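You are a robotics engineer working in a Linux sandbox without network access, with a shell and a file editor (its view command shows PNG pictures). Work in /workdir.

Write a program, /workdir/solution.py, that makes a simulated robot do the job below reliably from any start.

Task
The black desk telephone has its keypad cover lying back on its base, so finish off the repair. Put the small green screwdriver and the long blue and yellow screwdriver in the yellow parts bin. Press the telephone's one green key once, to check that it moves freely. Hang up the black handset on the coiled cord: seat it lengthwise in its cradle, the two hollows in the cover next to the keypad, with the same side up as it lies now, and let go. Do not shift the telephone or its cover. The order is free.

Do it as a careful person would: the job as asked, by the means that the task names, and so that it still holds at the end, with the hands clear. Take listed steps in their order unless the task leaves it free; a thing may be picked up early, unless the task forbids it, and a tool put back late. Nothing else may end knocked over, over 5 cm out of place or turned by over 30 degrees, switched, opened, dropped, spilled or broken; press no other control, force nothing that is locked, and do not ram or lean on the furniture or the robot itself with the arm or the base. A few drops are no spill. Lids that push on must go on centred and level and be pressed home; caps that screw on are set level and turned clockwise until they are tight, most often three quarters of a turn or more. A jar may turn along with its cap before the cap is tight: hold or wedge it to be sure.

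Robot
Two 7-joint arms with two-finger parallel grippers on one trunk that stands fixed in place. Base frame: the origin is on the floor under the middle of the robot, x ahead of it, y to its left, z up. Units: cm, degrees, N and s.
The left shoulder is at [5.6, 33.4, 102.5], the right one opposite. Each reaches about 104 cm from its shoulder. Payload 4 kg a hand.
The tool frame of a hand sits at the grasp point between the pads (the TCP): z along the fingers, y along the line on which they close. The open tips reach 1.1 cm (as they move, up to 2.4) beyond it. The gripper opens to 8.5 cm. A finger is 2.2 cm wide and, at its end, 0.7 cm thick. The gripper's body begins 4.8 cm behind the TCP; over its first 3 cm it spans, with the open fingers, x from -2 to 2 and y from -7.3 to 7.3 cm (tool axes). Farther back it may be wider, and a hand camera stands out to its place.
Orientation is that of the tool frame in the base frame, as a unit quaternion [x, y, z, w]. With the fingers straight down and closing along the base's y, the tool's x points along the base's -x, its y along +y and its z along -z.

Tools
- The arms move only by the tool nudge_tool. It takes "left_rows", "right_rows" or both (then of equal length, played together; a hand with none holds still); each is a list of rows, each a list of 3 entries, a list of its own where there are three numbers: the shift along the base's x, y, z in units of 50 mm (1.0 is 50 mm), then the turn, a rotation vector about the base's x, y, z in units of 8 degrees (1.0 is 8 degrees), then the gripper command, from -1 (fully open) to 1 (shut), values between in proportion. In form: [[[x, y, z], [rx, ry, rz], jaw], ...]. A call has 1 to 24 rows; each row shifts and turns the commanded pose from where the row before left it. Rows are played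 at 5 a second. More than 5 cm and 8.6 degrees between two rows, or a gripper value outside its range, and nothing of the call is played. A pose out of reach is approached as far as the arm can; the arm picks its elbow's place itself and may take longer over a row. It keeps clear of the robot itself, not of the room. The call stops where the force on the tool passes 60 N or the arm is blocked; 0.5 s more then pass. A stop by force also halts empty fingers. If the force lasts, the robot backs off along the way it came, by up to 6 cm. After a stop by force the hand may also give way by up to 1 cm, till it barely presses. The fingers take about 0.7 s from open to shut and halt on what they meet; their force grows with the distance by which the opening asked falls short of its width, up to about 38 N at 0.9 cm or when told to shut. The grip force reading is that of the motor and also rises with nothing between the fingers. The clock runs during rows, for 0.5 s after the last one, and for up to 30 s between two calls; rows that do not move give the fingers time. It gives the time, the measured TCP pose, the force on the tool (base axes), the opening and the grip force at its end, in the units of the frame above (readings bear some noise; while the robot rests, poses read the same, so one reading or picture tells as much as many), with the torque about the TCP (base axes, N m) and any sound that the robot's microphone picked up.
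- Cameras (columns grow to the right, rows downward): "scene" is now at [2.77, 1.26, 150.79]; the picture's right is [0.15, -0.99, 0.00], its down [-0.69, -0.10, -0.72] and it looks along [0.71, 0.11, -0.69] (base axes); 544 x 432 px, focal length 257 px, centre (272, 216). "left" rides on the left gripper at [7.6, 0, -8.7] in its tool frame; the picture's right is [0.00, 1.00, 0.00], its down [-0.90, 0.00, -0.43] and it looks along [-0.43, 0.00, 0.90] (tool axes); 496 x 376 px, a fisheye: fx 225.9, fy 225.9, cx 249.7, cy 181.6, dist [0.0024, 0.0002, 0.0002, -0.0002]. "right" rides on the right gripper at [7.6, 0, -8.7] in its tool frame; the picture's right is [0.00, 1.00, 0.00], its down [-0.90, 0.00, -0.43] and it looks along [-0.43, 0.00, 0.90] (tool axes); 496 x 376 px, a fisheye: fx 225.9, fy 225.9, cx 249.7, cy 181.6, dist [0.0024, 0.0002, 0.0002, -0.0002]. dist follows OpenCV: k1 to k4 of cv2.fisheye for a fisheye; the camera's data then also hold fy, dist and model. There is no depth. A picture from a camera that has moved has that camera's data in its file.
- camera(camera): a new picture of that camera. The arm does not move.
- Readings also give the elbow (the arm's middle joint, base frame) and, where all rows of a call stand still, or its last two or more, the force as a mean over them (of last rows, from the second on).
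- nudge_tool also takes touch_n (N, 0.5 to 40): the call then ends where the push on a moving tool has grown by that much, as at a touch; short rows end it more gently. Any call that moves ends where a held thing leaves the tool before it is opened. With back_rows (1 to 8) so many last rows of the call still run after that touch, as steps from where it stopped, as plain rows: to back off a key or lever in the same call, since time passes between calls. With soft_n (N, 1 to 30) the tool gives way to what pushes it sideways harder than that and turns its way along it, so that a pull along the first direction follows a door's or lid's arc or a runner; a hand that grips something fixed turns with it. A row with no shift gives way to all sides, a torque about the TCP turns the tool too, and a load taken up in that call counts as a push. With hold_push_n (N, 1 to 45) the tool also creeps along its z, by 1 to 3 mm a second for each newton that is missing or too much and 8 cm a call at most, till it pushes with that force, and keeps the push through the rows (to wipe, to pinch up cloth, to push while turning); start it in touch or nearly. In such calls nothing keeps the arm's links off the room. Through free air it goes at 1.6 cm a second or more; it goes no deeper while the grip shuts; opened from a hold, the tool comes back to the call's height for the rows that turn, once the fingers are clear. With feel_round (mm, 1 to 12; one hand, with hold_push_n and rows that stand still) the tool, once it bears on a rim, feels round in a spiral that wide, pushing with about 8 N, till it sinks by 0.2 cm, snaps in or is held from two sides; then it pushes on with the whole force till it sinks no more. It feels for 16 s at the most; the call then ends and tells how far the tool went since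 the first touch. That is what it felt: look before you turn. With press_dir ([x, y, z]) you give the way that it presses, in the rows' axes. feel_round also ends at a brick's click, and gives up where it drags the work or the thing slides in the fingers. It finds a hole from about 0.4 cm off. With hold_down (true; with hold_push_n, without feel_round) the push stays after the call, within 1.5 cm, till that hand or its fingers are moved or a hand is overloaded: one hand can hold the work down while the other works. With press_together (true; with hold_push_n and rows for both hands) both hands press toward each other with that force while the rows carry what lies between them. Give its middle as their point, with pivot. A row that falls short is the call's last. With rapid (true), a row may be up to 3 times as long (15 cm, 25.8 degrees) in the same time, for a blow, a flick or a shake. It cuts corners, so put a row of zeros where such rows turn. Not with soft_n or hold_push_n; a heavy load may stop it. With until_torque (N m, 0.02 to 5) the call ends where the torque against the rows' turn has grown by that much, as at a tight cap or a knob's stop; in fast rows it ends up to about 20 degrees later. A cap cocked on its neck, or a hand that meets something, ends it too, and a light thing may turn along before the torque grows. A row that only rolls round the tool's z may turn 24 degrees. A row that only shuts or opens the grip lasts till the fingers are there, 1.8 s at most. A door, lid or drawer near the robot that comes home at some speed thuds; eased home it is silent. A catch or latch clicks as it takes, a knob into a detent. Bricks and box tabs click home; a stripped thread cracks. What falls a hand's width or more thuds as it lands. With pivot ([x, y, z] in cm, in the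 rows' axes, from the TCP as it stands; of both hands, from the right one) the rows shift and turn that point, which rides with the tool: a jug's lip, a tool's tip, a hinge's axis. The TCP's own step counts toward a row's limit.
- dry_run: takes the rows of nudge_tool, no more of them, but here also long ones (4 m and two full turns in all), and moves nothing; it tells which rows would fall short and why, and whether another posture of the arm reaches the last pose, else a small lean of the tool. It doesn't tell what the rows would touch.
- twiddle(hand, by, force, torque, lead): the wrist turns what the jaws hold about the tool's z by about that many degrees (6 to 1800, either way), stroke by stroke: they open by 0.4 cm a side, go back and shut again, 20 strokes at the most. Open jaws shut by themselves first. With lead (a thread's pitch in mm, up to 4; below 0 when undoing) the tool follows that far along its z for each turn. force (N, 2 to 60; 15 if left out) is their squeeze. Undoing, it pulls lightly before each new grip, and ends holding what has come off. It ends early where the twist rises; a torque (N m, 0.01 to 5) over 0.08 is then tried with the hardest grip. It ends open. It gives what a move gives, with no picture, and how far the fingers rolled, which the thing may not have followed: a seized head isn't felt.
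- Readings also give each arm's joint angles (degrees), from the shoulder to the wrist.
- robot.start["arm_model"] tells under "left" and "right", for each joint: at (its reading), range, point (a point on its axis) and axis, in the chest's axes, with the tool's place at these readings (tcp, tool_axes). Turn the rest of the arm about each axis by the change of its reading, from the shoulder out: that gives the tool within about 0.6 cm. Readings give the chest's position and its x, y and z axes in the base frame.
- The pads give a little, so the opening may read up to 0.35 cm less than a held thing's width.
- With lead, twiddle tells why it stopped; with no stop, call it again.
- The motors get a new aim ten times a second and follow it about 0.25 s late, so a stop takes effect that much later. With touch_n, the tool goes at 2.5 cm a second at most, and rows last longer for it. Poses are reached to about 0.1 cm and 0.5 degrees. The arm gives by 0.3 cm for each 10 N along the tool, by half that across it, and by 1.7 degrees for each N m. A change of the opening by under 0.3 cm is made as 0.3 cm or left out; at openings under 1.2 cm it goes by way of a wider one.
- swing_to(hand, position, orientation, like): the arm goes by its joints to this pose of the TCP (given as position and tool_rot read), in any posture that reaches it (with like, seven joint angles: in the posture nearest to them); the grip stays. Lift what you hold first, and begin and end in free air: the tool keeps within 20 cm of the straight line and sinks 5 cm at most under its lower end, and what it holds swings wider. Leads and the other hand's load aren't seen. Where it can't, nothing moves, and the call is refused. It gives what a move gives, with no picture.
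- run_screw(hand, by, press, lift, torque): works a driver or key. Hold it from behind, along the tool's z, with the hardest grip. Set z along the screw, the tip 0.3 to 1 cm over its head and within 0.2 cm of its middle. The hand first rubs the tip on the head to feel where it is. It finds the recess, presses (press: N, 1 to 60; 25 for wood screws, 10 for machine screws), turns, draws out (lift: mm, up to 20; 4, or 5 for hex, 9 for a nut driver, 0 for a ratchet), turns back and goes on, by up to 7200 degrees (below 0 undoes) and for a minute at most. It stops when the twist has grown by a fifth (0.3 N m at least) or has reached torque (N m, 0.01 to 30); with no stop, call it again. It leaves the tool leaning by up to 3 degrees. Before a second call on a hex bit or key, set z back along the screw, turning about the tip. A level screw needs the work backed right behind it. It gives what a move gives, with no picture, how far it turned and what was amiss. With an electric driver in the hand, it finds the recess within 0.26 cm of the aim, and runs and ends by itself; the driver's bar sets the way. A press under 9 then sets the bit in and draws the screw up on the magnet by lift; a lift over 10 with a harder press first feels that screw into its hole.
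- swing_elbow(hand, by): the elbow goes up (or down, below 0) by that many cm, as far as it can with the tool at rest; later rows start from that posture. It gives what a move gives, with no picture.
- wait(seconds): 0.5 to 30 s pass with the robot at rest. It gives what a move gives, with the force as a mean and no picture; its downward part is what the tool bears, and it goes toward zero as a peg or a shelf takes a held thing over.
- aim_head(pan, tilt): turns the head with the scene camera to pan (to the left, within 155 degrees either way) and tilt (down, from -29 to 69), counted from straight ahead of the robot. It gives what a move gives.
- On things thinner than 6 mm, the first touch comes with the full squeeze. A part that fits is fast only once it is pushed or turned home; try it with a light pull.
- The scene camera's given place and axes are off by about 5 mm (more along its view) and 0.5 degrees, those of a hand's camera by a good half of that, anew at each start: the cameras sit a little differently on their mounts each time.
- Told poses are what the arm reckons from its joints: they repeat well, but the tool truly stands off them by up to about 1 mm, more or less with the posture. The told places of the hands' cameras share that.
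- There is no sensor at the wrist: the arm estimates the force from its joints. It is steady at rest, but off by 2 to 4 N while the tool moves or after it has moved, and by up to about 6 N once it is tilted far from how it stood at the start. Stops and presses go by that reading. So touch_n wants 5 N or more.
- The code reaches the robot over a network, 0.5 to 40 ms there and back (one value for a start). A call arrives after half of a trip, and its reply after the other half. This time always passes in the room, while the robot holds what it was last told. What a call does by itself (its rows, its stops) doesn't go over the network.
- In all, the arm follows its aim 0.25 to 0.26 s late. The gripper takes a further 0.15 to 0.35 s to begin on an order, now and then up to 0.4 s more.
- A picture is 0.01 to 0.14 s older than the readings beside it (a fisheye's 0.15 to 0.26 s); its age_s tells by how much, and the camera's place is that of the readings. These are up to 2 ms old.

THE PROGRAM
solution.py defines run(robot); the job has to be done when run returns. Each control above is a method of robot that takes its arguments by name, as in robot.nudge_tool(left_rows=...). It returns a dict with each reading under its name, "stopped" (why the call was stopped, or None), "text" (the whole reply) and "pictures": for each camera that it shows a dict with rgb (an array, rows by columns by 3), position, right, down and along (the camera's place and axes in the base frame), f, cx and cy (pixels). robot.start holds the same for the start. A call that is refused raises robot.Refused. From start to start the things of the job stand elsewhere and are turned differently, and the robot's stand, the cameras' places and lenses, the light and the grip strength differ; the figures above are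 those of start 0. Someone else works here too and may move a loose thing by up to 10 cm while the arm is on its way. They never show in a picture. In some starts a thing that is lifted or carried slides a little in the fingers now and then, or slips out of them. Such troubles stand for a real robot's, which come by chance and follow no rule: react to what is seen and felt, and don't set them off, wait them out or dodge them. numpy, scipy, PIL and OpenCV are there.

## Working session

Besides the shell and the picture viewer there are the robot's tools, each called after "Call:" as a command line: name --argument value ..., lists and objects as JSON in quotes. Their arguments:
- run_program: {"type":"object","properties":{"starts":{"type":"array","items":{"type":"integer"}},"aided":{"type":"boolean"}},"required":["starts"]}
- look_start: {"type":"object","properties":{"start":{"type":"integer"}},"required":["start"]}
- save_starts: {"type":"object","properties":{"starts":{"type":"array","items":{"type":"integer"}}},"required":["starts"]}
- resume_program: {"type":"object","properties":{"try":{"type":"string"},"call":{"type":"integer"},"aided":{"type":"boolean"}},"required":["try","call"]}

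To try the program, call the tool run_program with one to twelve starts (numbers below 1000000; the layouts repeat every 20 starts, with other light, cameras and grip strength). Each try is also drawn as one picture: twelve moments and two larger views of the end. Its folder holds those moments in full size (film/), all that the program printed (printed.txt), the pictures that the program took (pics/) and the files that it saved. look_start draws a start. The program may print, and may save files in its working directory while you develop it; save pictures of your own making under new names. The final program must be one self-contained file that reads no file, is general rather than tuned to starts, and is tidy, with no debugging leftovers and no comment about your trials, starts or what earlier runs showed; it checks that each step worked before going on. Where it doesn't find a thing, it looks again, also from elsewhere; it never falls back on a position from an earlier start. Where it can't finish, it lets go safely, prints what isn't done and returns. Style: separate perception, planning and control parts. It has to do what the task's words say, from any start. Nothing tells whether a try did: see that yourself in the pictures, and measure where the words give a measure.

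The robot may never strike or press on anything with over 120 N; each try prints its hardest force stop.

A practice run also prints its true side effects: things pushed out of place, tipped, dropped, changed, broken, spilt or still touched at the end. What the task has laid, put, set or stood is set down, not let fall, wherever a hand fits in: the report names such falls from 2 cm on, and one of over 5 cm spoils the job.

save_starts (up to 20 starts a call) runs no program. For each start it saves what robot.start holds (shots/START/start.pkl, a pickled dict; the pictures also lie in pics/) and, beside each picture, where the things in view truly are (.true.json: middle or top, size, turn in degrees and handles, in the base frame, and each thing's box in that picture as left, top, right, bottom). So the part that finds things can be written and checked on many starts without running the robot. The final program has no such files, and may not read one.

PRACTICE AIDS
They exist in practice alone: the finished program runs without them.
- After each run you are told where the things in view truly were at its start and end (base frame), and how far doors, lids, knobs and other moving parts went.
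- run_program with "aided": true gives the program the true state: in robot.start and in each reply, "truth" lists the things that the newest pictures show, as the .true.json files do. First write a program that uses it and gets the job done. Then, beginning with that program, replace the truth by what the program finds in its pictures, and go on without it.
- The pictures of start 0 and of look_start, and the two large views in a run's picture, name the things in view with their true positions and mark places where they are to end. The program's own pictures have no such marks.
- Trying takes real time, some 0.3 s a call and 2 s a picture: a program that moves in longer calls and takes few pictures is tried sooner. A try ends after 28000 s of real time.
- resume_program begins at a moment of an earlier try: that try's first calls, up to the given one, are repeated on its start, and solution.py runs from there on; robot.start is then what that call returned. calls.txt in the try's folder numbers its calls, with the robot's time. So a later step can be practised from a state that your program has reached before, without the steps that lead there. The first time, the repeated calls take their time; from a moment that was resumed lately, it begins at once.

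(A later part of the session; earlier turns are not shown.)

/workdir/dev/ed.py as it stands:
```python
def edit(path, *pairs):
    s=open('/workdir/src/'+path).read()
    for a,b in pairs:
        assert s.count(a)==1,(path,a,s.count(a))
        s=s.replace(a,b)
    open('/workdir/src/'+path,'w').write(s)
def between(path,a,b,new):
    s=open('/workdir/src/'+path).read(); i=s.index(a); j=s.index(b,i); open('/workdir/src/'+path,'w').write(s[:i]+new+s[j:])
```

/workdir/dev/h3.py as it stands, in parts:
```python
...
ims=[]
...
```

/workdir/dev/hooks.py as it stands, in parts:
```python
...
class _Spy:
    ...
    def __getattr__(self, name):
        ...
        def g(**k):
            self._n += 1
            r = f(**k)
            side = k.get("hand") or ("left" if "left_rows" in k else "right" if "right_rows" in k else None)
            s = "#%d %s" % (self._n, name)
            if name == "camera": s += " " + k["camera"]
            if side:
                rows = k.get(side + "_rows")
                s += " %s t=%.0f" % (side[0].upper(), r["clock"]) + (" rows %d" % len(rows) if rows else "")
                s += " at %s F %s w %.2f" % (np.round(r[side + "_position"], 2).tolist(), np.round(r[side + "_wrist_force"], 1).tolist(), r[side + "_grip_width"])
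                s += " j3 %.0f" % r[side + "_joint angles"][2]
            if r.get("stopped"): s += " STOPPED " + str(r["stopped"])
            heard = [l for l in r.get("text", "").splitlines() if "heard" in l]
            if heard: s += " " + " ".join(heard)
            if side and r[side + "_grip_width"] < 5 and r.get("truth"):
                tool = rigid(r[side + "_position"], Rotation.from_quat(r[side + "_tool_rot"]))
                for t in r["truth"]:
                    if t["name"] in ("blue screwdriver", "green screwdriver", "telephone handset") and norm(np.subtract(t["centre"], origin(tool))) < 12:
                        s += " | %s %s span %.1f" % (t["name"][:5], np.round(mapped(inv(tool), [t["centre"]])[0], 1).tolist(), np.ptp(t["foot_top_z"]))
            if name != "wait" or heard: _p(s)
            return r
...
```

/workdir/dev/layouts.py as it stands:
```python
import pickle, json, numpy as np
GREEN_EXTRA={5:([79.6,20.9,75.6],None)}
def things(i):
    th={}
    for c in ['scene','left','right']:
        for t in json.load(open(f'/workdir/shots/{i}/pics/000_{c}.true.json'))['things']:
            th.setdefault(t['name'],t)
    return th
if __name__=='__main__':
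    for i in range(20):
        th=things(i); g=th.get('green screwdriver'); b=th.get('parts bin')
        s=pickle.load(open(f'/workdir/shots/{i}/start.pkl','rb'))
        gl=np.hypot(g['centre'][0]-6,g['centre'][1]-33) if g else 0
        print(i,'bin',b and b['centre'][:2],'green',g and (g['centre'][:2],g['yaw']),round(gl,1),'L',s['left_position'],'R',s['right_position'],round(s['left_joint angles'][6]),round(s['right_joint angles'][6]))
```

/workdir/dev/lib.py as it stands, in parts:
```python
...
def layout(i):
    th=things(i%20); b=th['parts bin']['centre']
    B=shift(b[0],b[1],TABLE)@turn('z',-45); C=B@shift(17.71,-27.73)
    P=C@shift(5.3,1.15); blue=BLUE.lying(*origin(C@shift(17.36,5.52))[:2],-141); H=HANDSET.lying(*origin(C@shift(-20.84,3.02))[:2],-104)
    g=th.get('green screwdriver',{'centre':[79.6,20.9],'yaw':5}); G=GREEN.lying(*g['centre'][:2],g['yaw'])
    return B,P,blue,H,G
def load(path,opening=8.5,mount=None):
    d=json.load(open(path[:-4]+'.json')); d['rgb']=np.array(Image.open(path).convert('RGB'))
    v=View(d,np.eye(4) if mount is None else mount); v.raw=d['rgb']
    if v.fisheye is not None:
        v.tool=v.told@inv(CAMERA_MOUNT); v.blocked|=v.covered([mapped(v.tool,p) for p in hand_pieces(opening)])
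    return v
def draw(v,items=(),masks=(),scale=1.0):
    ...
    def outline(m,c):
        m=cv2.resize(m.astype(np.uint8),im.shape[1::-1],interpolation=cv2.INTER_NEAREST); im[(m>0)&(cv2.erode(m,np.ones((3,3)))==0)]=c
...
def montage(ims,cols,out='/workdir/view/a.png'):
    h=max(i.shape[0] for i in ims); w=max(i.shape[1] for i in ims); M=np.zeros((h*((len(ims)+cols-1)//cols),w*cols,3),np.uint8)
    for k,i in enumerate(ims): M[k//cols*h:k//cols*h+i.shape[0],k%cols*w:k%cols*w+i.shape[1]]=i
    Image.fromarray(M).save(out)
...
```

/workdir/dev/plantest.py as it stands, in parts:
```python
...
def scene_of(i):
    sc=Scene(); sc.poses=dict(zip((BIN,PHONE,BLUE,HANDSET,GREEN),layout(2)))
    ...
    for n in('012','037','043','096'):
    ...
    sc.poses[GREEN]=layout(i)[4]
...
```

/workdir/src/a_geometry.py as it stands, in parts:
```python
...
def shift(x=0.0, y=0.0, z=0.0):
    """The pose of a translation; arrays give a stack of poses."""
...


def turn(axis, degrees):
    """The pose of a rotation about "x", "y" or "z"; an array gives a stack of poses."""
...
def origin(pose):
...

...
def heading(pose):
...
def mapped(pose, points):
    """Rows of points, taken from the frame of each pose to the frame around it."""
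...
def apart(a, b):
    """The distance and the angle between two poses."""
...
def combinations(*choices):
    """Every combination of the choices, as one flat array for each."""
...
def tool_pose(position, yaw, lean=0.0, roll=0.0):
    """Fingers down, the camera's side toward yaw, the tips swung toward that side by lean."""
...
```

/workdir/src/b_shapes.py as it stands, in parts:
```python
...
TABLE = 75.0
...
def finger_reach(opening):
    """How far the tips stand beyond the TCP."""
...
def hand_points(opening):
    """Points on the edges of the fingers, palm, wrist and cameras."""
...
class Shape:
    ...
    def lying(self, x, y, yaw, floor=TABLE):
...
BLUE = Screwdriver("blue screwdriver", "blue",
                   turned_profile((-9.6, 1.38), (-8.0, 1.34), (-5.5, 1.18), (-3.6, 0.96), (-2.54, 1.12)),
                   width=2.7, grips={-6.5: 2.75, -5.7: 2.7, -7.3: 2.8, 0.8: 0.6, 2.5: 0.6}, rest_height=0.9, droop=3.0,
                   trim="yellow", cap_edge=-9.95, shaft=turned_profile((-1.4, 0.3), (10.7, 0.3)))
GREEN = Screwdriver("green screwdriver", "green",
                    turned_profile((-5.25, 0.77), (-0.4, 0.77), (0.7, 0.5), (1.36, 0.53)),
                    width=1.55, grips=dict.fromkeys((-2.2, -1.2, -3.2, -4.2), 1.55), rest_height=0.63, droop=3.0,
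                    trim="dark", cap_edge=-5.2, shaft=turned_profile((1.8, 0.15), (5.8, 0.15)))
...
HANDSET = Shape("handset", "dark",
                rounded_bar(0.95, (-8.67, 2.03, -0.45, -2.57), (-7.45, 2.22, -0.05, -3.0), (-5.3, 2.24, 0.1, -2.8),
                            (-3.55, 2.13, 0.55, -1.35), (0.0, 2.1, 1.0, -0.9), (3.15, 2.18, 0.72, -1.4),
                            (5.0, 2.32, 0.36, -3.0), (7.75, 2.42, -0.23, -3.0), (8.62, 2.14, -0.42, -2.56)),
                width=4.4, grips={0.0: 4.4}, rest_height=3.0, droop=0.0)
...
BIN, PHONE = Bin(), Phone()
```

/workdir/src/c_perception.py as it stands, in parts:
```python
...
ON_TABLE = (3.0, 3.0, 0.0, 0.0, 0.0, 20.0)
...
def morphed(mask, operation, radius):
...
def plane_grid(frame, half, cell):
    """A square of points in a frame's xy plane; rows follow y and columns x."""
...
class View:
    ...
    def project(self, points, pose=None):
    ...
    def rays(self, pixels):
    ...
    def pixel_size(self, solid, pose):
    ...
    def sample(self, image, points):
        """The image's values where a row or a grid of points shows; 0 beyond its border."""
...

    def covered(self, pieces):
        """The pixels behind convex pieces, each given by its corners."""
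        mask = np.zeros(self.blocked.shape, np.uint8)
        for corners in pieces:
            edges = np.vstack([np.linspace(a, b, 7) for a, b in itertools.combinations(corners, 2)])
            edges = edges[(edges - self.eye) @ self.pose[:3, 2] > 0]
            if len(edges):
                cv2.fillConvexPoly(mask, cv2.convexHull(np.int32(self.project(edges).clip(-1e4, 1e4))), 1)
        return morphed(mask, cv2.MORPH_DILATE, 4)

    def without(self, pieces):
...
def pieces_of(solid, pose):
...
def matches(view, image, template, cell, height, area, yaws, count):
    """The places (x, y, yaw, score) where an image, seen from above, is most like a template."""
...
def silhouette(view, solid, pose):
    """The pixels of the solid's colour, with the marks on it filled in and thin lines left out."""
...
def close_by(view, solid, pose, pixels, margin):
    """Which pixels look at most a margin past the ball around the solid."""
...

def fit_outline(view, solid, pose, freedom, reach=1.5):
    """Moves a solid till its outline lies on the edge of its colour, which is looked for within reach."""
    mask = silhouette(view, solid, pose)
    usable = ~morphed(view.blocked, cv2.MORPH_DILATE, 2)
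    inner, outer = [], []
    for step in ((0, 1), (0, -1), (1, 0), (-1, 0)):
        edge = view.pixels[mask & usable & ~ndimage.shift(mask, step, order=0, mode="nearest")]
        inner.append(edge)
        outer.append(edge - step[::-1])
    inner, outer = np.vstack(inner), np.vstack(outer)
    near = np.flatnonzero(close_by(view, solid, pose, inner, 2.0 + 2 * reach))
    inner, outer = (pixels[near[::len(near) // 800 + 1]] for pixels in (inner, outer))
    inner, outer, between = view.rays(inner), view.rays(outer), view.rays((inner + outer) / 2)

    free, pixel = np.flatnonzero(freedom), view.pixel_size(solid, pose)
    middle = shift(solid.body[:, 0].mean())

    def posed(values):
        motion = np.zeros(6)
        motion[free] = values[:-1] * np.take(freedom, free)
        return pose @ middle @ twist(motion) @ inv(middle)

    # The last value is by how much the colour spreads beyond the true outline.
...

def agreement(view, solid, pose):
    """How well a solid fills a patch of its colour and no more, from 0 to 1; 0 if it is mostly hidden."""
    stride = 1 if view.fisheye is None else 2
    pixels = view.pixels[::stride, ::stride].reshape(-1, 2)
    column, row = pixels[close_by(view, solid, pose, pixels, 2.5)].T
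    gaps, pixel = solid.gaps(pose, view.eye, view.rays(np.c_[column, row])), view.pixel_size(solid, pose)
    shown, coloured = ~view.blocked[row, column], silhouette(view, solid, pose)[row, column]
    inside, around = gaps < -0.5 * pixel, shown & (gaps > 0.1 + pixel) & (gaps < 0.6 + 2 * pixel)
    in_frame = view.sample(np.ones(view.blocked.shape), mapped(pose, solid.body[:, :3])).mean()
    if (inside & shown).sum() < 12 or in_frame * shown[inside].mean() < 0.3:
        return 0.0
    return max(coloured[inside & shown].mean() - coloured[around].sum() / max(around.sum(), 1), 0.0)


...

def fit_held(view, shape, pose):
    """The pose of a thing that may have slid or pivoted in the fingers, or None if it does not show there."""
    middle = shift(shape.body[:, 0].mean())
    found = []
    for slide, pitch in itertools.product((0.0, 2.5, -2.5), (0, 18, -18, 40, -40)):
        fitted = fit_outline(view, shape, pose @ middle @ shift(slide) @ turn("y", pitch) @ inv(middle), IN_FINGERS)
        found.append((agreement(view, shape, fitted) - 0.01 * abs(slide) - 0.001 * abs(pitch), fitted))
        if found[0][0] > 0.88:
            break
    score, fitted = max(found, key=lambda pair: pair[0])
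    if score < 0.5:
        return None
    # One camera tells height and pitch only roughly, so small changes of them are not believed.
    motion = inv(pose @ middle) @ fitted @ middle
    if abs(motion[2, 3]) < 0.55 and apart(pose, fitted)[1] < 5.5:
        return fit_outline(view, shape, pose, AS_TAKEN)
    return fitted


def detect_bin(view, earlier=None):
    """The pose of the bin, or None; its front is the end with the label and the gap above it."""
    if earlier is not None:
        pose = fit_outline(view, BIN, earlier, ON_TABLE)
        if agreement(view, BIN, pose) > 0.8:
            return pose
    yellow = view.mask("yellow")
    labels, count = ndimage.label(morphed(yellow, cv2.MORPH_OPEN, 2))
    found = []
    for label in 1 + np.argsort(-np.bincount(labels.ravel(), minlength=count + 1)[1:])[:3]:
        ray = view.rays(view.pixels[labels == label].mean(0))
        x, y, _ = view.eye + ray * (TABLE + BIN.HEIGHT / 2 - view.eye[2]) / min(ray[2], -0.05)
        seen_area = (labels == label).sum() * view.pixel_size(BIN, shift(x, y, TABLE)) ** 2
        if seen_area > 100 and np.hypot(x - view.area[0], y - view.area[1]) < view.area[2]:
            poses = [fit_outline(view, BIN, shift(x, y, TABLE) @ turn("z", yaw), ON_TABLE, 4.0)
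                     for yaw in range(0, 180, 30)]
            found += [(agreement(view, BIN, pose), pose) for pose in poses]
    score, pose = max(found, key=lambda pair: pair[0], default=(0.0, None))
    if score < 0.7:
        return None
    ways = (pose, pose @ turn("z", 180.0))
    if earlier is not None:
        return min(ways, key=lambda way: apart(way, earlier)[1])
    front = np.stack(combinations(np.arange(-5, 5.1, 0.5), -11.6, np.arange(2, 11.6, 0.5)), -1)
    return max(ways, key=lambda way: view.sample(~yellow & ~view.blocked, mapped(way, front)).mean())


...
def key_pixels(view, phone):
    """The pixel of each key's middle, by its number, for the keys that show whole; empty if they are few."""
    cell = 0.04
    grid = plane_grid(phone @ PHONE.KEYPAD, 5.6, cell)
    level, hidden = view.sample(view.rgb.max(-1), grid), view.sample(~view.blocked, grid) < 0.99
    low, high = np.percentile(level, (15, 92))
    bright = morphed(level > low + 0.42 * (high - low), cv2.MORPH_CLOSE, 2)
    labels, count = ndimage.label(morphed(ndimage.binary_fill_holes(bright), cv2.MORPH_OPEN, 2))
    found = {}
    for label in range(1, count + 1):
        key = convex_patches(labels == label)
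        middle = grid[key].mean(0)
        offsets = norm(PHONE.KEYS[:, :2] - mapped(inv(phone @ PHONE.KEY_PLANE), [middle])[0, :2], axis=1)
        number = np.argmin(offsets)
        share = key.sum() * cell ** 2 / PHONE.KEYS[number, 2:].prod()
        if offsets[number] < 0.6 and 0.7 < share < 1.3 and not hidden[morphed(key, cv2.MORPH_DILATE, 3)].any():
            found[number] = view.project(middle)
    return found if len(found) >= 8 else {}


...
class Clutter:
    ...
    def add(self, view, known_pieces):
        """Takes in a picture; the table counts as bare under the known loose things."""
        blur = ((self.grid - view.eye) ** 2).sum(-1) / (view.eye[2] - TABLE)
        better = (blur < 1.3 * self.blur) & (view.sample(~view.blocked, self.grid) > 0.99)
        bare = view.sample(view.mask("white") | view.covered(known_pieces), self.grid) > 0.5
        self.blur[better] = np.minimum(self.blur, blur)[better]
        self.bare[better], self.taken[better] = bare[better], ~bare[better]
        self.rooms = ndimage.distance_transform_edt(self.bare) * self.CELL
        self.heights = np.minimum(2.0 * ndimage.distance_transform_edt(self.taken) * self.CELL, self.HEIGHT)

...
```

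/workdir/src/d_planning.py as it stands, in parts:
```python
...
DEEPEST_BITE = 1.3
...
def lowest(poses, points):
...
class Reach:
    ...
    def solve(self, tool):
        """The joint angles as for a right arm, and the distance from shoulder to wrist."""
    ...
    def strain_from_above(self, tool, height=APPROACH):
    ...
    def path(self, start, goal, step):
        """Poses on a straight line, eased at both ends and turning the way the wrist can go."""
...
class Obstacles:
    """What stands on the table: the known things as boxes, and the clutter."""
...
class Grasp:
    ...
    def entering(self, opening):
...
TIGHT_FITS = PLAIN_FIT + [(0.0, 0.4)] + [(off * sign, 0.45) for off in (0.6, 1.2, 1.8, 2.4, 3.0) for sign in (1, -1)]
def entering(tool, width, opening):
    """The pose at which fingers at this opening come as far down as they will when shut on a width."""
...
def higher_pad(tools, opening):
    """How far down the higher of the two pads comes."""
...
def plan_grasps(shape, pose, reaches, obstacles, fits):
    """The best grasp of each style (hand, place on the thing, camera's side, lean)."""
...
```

```bash
cd /workdir/dev && cat > h5.py <<'E'
from plantest import *
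pose=GREEN.lying(81,24.8,147.5); r=RS[0]
sc=scene_of(1); sc.poses={}
ob=Obstacles(sc); print(len(plan_grasps(GREEN,pose,RS,ob,TIGHT_FITS)))
flip, lean, roll = combinations((0, 180), np.arange(-42, 43, 6), (0,))
along = turn("z", heading(pose)); tilted = along @ turn("x", roll) @ turn("z", flip) @ tool_pose((0, 0, 0), 0, lean)
width=1.55; opening=2.95; spot=origin(pose@shift(-2.2)); tools = shift(*spot) @ tilted @ shift(z=-finger_reach(width))
room = lowest(entering(tools, width, opening), hand_points(opening)) - TABLE - 0.2
tools = tools @ shift(z=np.minimum(room / -tools[:, 2, 2], DEEPEST_BITE)); entries = entering(tools, width, opening)
print(np.c_[flip,lean,room,spot[2] - higher_pad(tools, width),r.strain_from_above(tools),r.solve(tools)[1],r.solve(tools)[0][:,4:]])
E
python h5.py
```

```text
0
[[   0.    -42.     -0.19   -0.93    0.57   57.95   73.92   23.66   79.81]
 [   0.    -36.     -0.1    -0.75    0.37   60.25   48.23   25.89  106.5 ]
 [   0.    -30.     -0.     -0.55    0.02   62.81   29.53   32.65  125.96]
 [   0.    -24.      0.1    -0.35    0.     65.57   17.98   42.22  138.05]
 [   0.    -18.      0.21   -0.13    0.     68.48   10.78   53.86  145.55]
 [   0.    -12.      0.32    0.09    0.78   71.5     6.01   68.38  150.37]
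 [   0.     -6.      0.43    0.32     inf   74.57    2.69   89.27  153.41]
 [   0.      0.      0.55    0.55     inf   77.66   -0.     94.5   154.46]
 [   0.      6.      0.43    0.32     inf   80.77   -2.52   99.73  155.21]
 [   0.     12.      0.32    0.09     inf   83.87   -4.92  104.8   155.69]
 [   0.     18.      0.21   -0.13     inf   86.92   -7.25  109.72  155.92]
 [   0.     24.      0.1    -0.35     inf   89.9    -9.56  114.48  155.92]
 [   0.     30.     -0.     -0.55     inf   92.8   -11.88  119.12  155.68]
 [   0.     36.     -0.1    -0.75     inf   95.58  -14.27  123.63  155.2 ]
 [   0.     42.     -0.19   -0.93     inf   98.24  -16.78  128.02  154.45]
 [ 180.    -42.     -0.19   -0.93     inf   98.24  -16.78  128.02  -25.55]
 [ 180.    -36.     -0.1    -0.75     inf   95.58  -14.27  123.63  -24.8 ]
 [ 180.    -30.     -0.     -0.55     inf   92.8   -11.88  119.12  -24.32]
 [ 180.    -24.      0.1    -0.35     inf   89.9    -9.56  114.48  -24.08]
 [ 180.    -18.      0.21   -0.13     inf   86.92   -7.25  109.72  -24.08]
 [ 180.    -12.      0.32    0.09     inf   83.87   -4.92  104.8   -24.31]
 [ 180.     -6.      0.43    0.32     inf   80.77   -2.52   99.73  -24.79]
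 [ 180.      0.      0.55    0.55     inf   77.66    0.     94.5   -25.54]
 [ 180.      6.      0.43    0.32     inf   74.57    2.69   89.27  -26.59]
 [ 180.     12.      0.32    0.09    0.78   71.5     6.01   68.38  -29.63]
 [ 180.     18.      0.21   -0.13    0.     68.48   10.78   53.86  -34.45]
 [ 180.     24.      0.1    -0.35    0.     65.57   17.98   42.22  -41.95]
 [ 180.     30.     -0.     -0.55    0.02   62.81   29.53   32.65  -54.04]
 [ 180.     36.     -0.1    -0.75    0.37   60.25   48.23   25.89  -73.5 ]
 [ 180.     42.     -0.19   -0.93    0.57   57.95   73.92   23.66 -100.19]]
```

```bash
cd /workdir && cp -r src /tmp/src_v1 && cat > /tmp/e1.py <<'E'
import sys; sys.path.insert(0,'/workdir/dev')
from ed import *
between('c_perception.py','def fit_outline(','    free, pixel = np.flatnonzero','''def edge_rays(view, solid, pose, margin):
    """The rays just inside, just outside and right on the edge of a solid's colour, near the solid."""
    mask = silhouette(view, solid, pose)
    usable = ~morphed(view.blocked, cv2.MORPH_DILATE, 2)
    inner, outer = [], []
    for step in ((0, 1), (0, -1), (1, 0), (-1, 0)):
        edge = view.pixels[mask & usable & ~ndimage.shift(mask, step, order=0, mode="nearest")]
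        inner.append(edge)
        outer.append(edge - step[::-1])
    inner, outer = np.vstack(inner), np.vstack(outer)
    near = np.flatnonzero(close_by(view, solid, pose, inner, margin))
    inner, outer = (pixels[near[::len(near) // 800 + 1]] for pixels in (inner, outer))
    return view.rays(inner), view.rays(outer), view.rays((inner + outer) / 2)


def fit_outline(view, solid, pose, freedom, reach=1.5):
    """Moves a solid till its outline lies on the edge of its colour, which is looked for within reach."""
    inner, outer, between = edge_rays(view, solid, pose, 2.0 + 2 * reach)
''')
between('c_perception.py','def agreement(','def fit_held(','''def agreement(view, solid, pose, least_shown=0.3):
    """How well a solid fills a patch of its colour and no more, from 0 to 1; 0 if too little of it shows."""
    stride = 1 if view.fisheye is None else 2
    pixels = view.pixels[::stride, ::stride].reshape(-1, 2)
    column, row = pixels[close_by(view, solid, pose, pixels, 2.5)].T
    gaps, pixel = solid.gaps(pose, view.eye, view.rays(np.c_[column, row])), view.pixel_size(solid, pose)
    shown, coloured = ~view.blocked[row, column], silhouette(view, solid, pose)[row, column]
    inside, around = gaps < -0.5 * pixel, shown & (gaps > 0.1 + pixel) & (gaps < 0.6 + 2 * pixel)
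    in_frame = view.sample(np.ones(view.blocked.shape), mapped(pose, solid.body[:, :3])).mean()
    if (inside & shown).sum() < 12 or in_frame * shown[inside].mean() < least_shown:
        return 0.0
    return max(coloured[inside & shown].mean() - coloured[around].sum() / max(around.sum(), 1), 0.0)


def ground_around(view, shape, pose):
    """The share of a thing's surroundings that has the colour of the table or the bin."""
    beside = shape.width / 2 + np.array((0.8, 1.4, 2.0))
    points = mapped(pose, np.stack(combinations(shape.body[::4, 0], np.r_[beside, -beside], -shape.rest_height), -1))
    return view.sample(view.mask("white") | view.mask("yellow"), points).sum() / (view.shown(points).sum() + 1)


def end_evidence(view, shape, pose):
    """How much speaks for a thing lying this way round: a screwdriver's cap, the handset's cord, the outline."""
    if shape is HANDSET:
        level = view.rgb.mean(-1)
        thin_lines = (1 - level / (ndimage.grey_closing(level, 5) + 0.01)) * ~silhouette(view, shape, pose)
        radius, angle = np.meshgrid(np.arange(1.2, 3.1, 0.2), np.radians(np.arange(110, 251, 4)))
        arcs = mapped(pose, np.stack([radius * np.cos(angle) - 9.3, radius * np.sin(angle), 0 * radius - 2.0], -1))
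        mark = min(4 * np.median(view.sample(thin_lines * ~view.blocked, arcs).max(0)), 1.0)
    else:
        x, y = np.meshgrid(shape.cap_edge - np.arange(0.3, 1.2, 0.2), np.linspace(-0.3, 0.3, 5))
        cap = mapped(pose, np.stack([x, y, 0 * x + 0.7 * shape.body[0, 3]], -1))
        mark = view.sample(view.mask(shape.trim), cap).mean(0).max()
    if not view.shown(mapped(pose, shape.body[:, :3])).all():
        return mark
    gaps = shape.gaps(pose, view.eye, edge_rays(view, shape, pose, 2.0)[2])
    gaps = np.r_[gaps[np.abs(gaps) < 0.5], 0.0]
    return mark + 2.0 - np.abs(gaps - np.median(gaps)).mean() / 0.03


def refit_lying(view, shape, pose):
    """A lying thing's pose, fitted from a guess, and how well it agrees with the picture."""
    pose = fit_outline(view, shape, pose, ON_TABLE)
    pose = shape.lying(*origin(pose)[:2], heading(pose))
    return pose, agreement(view, shape, pose)


def likely_places(view, shape):
    """Rough poses, either way round, at which a picture shows something of a thing's colour and size."""
    cell, middle = shape.width / 9, shape.body[:, 0].mean()
    grid = plane_grid(shift(middle), np.ptp(shape.body[:, 0]) / 2 + shape.width / 2 + 1.0, cell)
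    grid = grid[np.abs(grid[:, 0, 1]) < shape.width / 2 + 1.0]
    template = np.float32((norm(grid[..., None, :2] - shape.body[:, :2], axis=-1) < shape.body[:, 3]).any(-1))
    centre = shape.lying(*view.area[:2], 0.0)
    image = view.mask("dark") if shape is HANDSET else silhouette(view, shape, centre)
    places = matches(view, image, template, cell, origin(centre)[2], view.area, range(0, 180, 10), 3)
    return [(shape.lying(x, y, yaw) @ shift(-middle), likeness) for x, y, yaw, likeness in places if likeness > 0.5]


def detect_lying(view, shape, earlier=None):
    """The pose of a lying thing, or None; in doubt it is where and as it was earlier."""
    found = []
    for guess, likeness in likely_places(view, shape) + [(earlier, 0.85)] * (earlier is not None):
        pose, fit = refit_lying(view, shape, guess)
        if fit + likeness > 1.5 and ground_around(view, shape, pose) > 0.3:
            found.append((fit + 0.2 * likeness, pose))
    if not found:
        return None
    _, pose = max(found, key=lambda pair: pair[0])
    about_turn = shift(2 * shape.body[:, 0].mean()) @ turn("z", 180.0)
    ways = [refit_lying(view, shape, guess)[0] for guess in (pose, pose @ about_turn)]
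    return max(ways, key=lambda way: end_evidence(view, shape, way)
               + 0.3 * (earlier is not None and apart(way, earlier)[1] < 45))


''')
edit('c_perception.py',('''    def covered(self, pieces):''','''    def shown(self, points):
        return self.sample(~self.blocked, points) > 0.99

    def covered(self, pieces):'''),
('view.sample(~view.blocked, grid) < 0.99','~view.shown(grid)'),
('(view.sample(~view.blocked, self.grid) > 0.99)','view.shown(self.grid)'),
('if agreement(view, BIN, pose) > 0.8:','if agreement(view, BIN, pose, 0.1) > 0.8:'))
E
python /tmp/e1.py && cd dev && cat > h6.py <<'E'
from lib import *
import pickle
from multiprocessing import Pool
def one(a):
    run,i,f=a; B,P,b,H,G=layout(i); v=load(f); out=[]
    for shape,T in((HANDSET,H),(BLUE,b),(GREEN,G)):
        vv=v.without(pieces_of(PHONE,P)) if shape is HANDSET else v
        for guess,lk in likely_places(vv,shape):
            p,fit=refit_lying(vv,shape,guess)
            if lk+fit<1.3: continue
            ab=shift(2 * shape.body[:, 0].mean()) @ turn("z", 180.0); q=refit_lying(vv,shape,p@ab)[0]; p=refit_lying(vv,shape,p)[0]
            e1,e2=end_evidence(vv,shape,p),end_evidence(vv,shape,q)
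            if e2>e1: p,q,e1,e2=q,p,e2,e1
            g=plane_grid(p,13,0.11)[68:-68]
            px=np.float32(v.project(g)); im=cv2.remap(v.raw,px,None,cv2.INTER_CUBIC); im=(255*(im/255.)**0.7).astype(np.uint8).copy()
            m=lambda t: mapped(t,[shape.body[:,:3].mean(0)])[0]
            out.append(dict(run=run,f=os.path.basename(f)[:5],shape=shape.name,lk=lk,fit=fit,gr=ground_around(vv,shape,p),de=e1-e2,off=norm(m(p)-m(T)),ang=apart(p,T)[1],d=norm(origin(p)-v.eye),im=im,p=p))
    return out
if __name__=='__main__':
    jobs=[(run,i,f) for run,i in (('011_start0',0),('011_start5',5),('011_start1',1),('010_start2',2)) for f in sorted(glob.glob(f'/workdir/runs/{run}/pics/*.png')) if not os.path.basename(f).startswith('000')]
    cv2.setNumThreads(1)
    with Pool(2) as p: r=sum(p.map(one,jobs),[])
    pickle.dump(r,open('/tmp/h6.pkl','wb')); print(len(jobs),len(r))
E
time OMP_NUM_THREADS=1 OPENBLAS_NUM_THREADS=1 python h6.py
```

```text
218 284
real	3m30.332s
user	6m35.574s
sys	0m4.301s
```

```bash
cd /workdir/dev && cat > h7.py <<'E'
from lib import *
import pickle
r=pickle.load(open('/tmp/h6.pkl','rb')); ims=[]
for name in ('handset','blue screwdriver','green screwdriver'):
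    rr=[x for x in r if x['shape']==name]
    home=[x for x in rr if x['off']<1.5]
    print(name,len(rr),'at home',len(home),'reversed',[(x['run'][-1],x['f'],round(x['d']),round(x['de'],2),round(x['fit'],2)) for x in home if x['ang']>90])
    print('   home: lowest sums',[(x['run'][-1],x['f'],round(x['lk'],2),round(x['fit'],2),round(x['gr'],2)) for x in sorted(home,key=lambda x:x['lk']+x['fit'])[:6]])
    print('   home: lowest ground',[(x['run'][-1],x['f'],round(x['gr'],2)) for x in sorted(home,key=lambda x:x['gr'])[:6]])
    print('   home: lowest margin',[(x['run'][-1],x['f'],round(x['d']),round(x['de'],2)) for x in sorted(home,key=lambda x:x['de'])[:8]])
    other=[x for x in rr if x['off']>=1.5 and x['lk']+x['fit']>1.4 and x['gr']>0.2]
    other.sort(key=lambda x:x['lk']+x['fit'])
    print('   others',len(other))
    for x in other[:15]:
        im=x['im'].copy(); cv2.putText(im,'%s %s d%.0f l%.2f f%.2f g%.2f e%.1f'%(x['run'][-1],x['f'],x['d'],x['lk'],x['fit'],x['gr'],x['de']),(2,12),0,0.36,(255,0,0)); ims.append(im)
montage(ims,5)
E
python h7.py
```

```text
handset 97 at home 82 reversed [('5', '215_l', 20, np.float64(0.17), np.float64(0.8)), ('5', '259_l', 11, np.float32(0.06), np.float64(0.96)), ('5', '284_l', 20, np.float64(0.17), np.float64(0.79)), ('5', '347_l', 20, np.float64(0.08), np.float64(0.65)), ('2', '173_l', 12, np.float32(0.08), np.float64(0.97)), ('2', '237_l', 12, np.float32(0.08), np.float64(0.81))]
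   home: lowest sums [('5', '347_l', 0.67, np.float64(0.65), np.float64(0.75)), ('5', '358_l', 0.68, np.float64(0.65), np.float64(0.77)), ('5', '333_l', 0.67, np.float64(0.67), np.float64(0.77)), ('5', '212_l', 0.61, np.float64(0.79), np.float64(0.7)), ('5', '318_l', 0.6, np.float64(0.81), np.float64(0.71)), ('2', '232_l', 0.61, np.float64(0.8), np.float64(0.76))]
   home: lowest ground [('5', '015_r', np.float64(0.49)), ('0', '015_r', np.float64(0.52)), ('0', '089_l', np.float64(0.54)), ('2', '015_r', np.float64(0.54)), ('1', '015_r', np.float64(0.54)), ('5', '019_r', np.float64(0.55))]
   home: lowest margin [('5', '259_l', 11, np.float32(0.06)), ('2', '237_l', 12, np.float32(0.08)), ('5', '347_l', 20, np.float64(0.08)), ('2', '173_l', 12, np.float32(0.08)), ('5', '358_l', 20, np.float64(0.1)), ('5', '227_l', 20, np.float64(0.13)), ('5', '215_l', 20, np.float64(0.17)), ('5', '284_l', 20, np.float64(0.17))]
   others 9
blue screwdriver 70 at home 34 reversed [('1', '062_r', 12, np.float32(0.0), np.float64(0.76))]
   home: lowest sums [('5', '043_r', 0.79, np.float64(0.64), np.float64(0.66)), ('2', '069_r', 0.79, np.float64(0.67), np.float64(0.48)), ('0', '062_r', 0.81, np.float64(0.66), np.float64(0.89)), ('1', '062_r', 0.76, np.float64(0.76), np.float64(0.97)), ('5', '061_r', 0.82, np.float64(0.7), np.float64(0.85)), ('5', '011_r', 0.81, np.float64(0.71), np.float64(0.77))]
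   home: lowest ground [('2', '069_r', np.float64(0.48)), ('1', '044_r', np.float64(0.59)), ('0', '044_r', np.float64(0.65)), ('5', '043_r', np.float64(0.66)), ('2', '048_r', np.float64(0.67)), ('5', '011_r', np.float64(0.77))]
   home: lowest margin [('1', '062_r', 12, np.float32(0.0)), ('5', '043_r', 39, np.float64(0.35)), ('0', '044_r', 40, np.float64(0.85)), ('1', '044_r', 39, np.float64(1.96)), ('2', '048_r', 39, np.float64(2.06)), ('5', '061_r', 13, np.float64(2.21)), ('2', '011_r', 33, np.float64(2.23)), ('2', '019_r', 40, np.float64(2.25))]
   others 31
green screwdriver 117 at home 54 reversed [('0', '007_s', 105, np.float64(0.12), np.float64(0.78))]
   home: lowest sums [('5', '146_l', 0.52, np.float64(0.78), np.float64(0.93)), ('0', '007_s', 0.64, np.float64(0.78), np.float64(0.97)), ('2', '011_r', 0.51, np.float64(0.92), np.float64(0.89)), ('2', '114_l', 0.52, np.float64(0.97), np.float64(0.93)), ('2', '019_r', 0.52, np.float64(1.0), np.float64(0.89)), ('2', '059_r', 0.58, np.float64(0.95), np.float64(0.97))]
   home: lowest ground [('0', '191_l', np.float64(0.41)), ('2', '127_l', np.float64(0.6)), ('0', '066_r', np.float64(0.8)), ('0', '089_l', np.float64(0.81)), ('0', '056_r', np.float64(0.81)), ('0', '092_l', np.float64(0.88))]
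   home: lowest margin [('2', '059_r', 44, np.float32(0.0)), ('0', '007_s', 105, np.float64(0.12)), ('5', '098_l', 25, np.float32(1.0)), ('5', '109_l', 25, np.float32(1.0)), ('5', '146_l', 12, np.float64(1.05)), ('5', '130_l', 39, np.float64(1.52)), ('0', '011_r', 41, np.float64(1.62)), ('2', '083_r', 27, np.float64(2.01))]
   others 43
```

View /workdir/view/a.png

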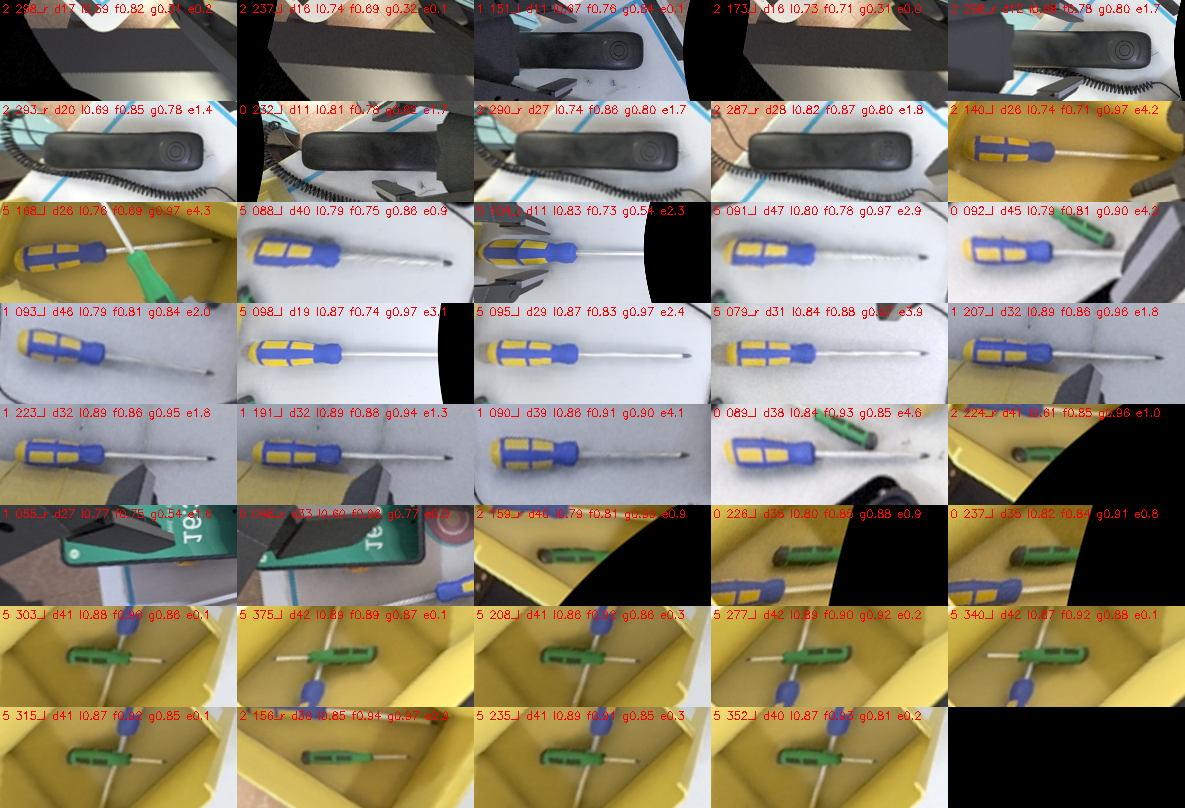

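```bash
cd /workdir/dev && cat > h8.py <<'E'
from lib import *
import pickle
r=pickle.load(open('/tmp/h6.pkl','rb')); ims=[]
S={s.name:s for s in (BLUE,GREEN,HANDSET)}
for run,f,name in (('011_start5','104_l','blue'),('011_start5','098_l','blue'),('011_start0','062_r','blue'),('010_start2','140_l','blue'),('011_start5','347_l','hand'),('011_start5','212_l','hand')):
    x=[x for x in r if x['run']==run and x['f']==f and x['shape'].startswith(name)][0]; s=S[x['shape']]
    v=load(glob.glob(f'/workdir/runs/{run}/pics/{f}*.png')[0]); 
    sc=2 if name=='blue' else 1
    im=draw(v,[(s,x['p'])],[silhouette(v,s,x['p'])],sc); c=(v.project(mapped(x['p'],s.body[:,:3]).mean(0))*sc).astype(int)
    im=np.pad(im,((200,200),(200,200),(0,0)))[c[1]+20:c[1]+380,c[0]+10:c[0]+390]; ims.append(im)
montage(ims,3)
E
python h8.py
```

```text
(no output)
```

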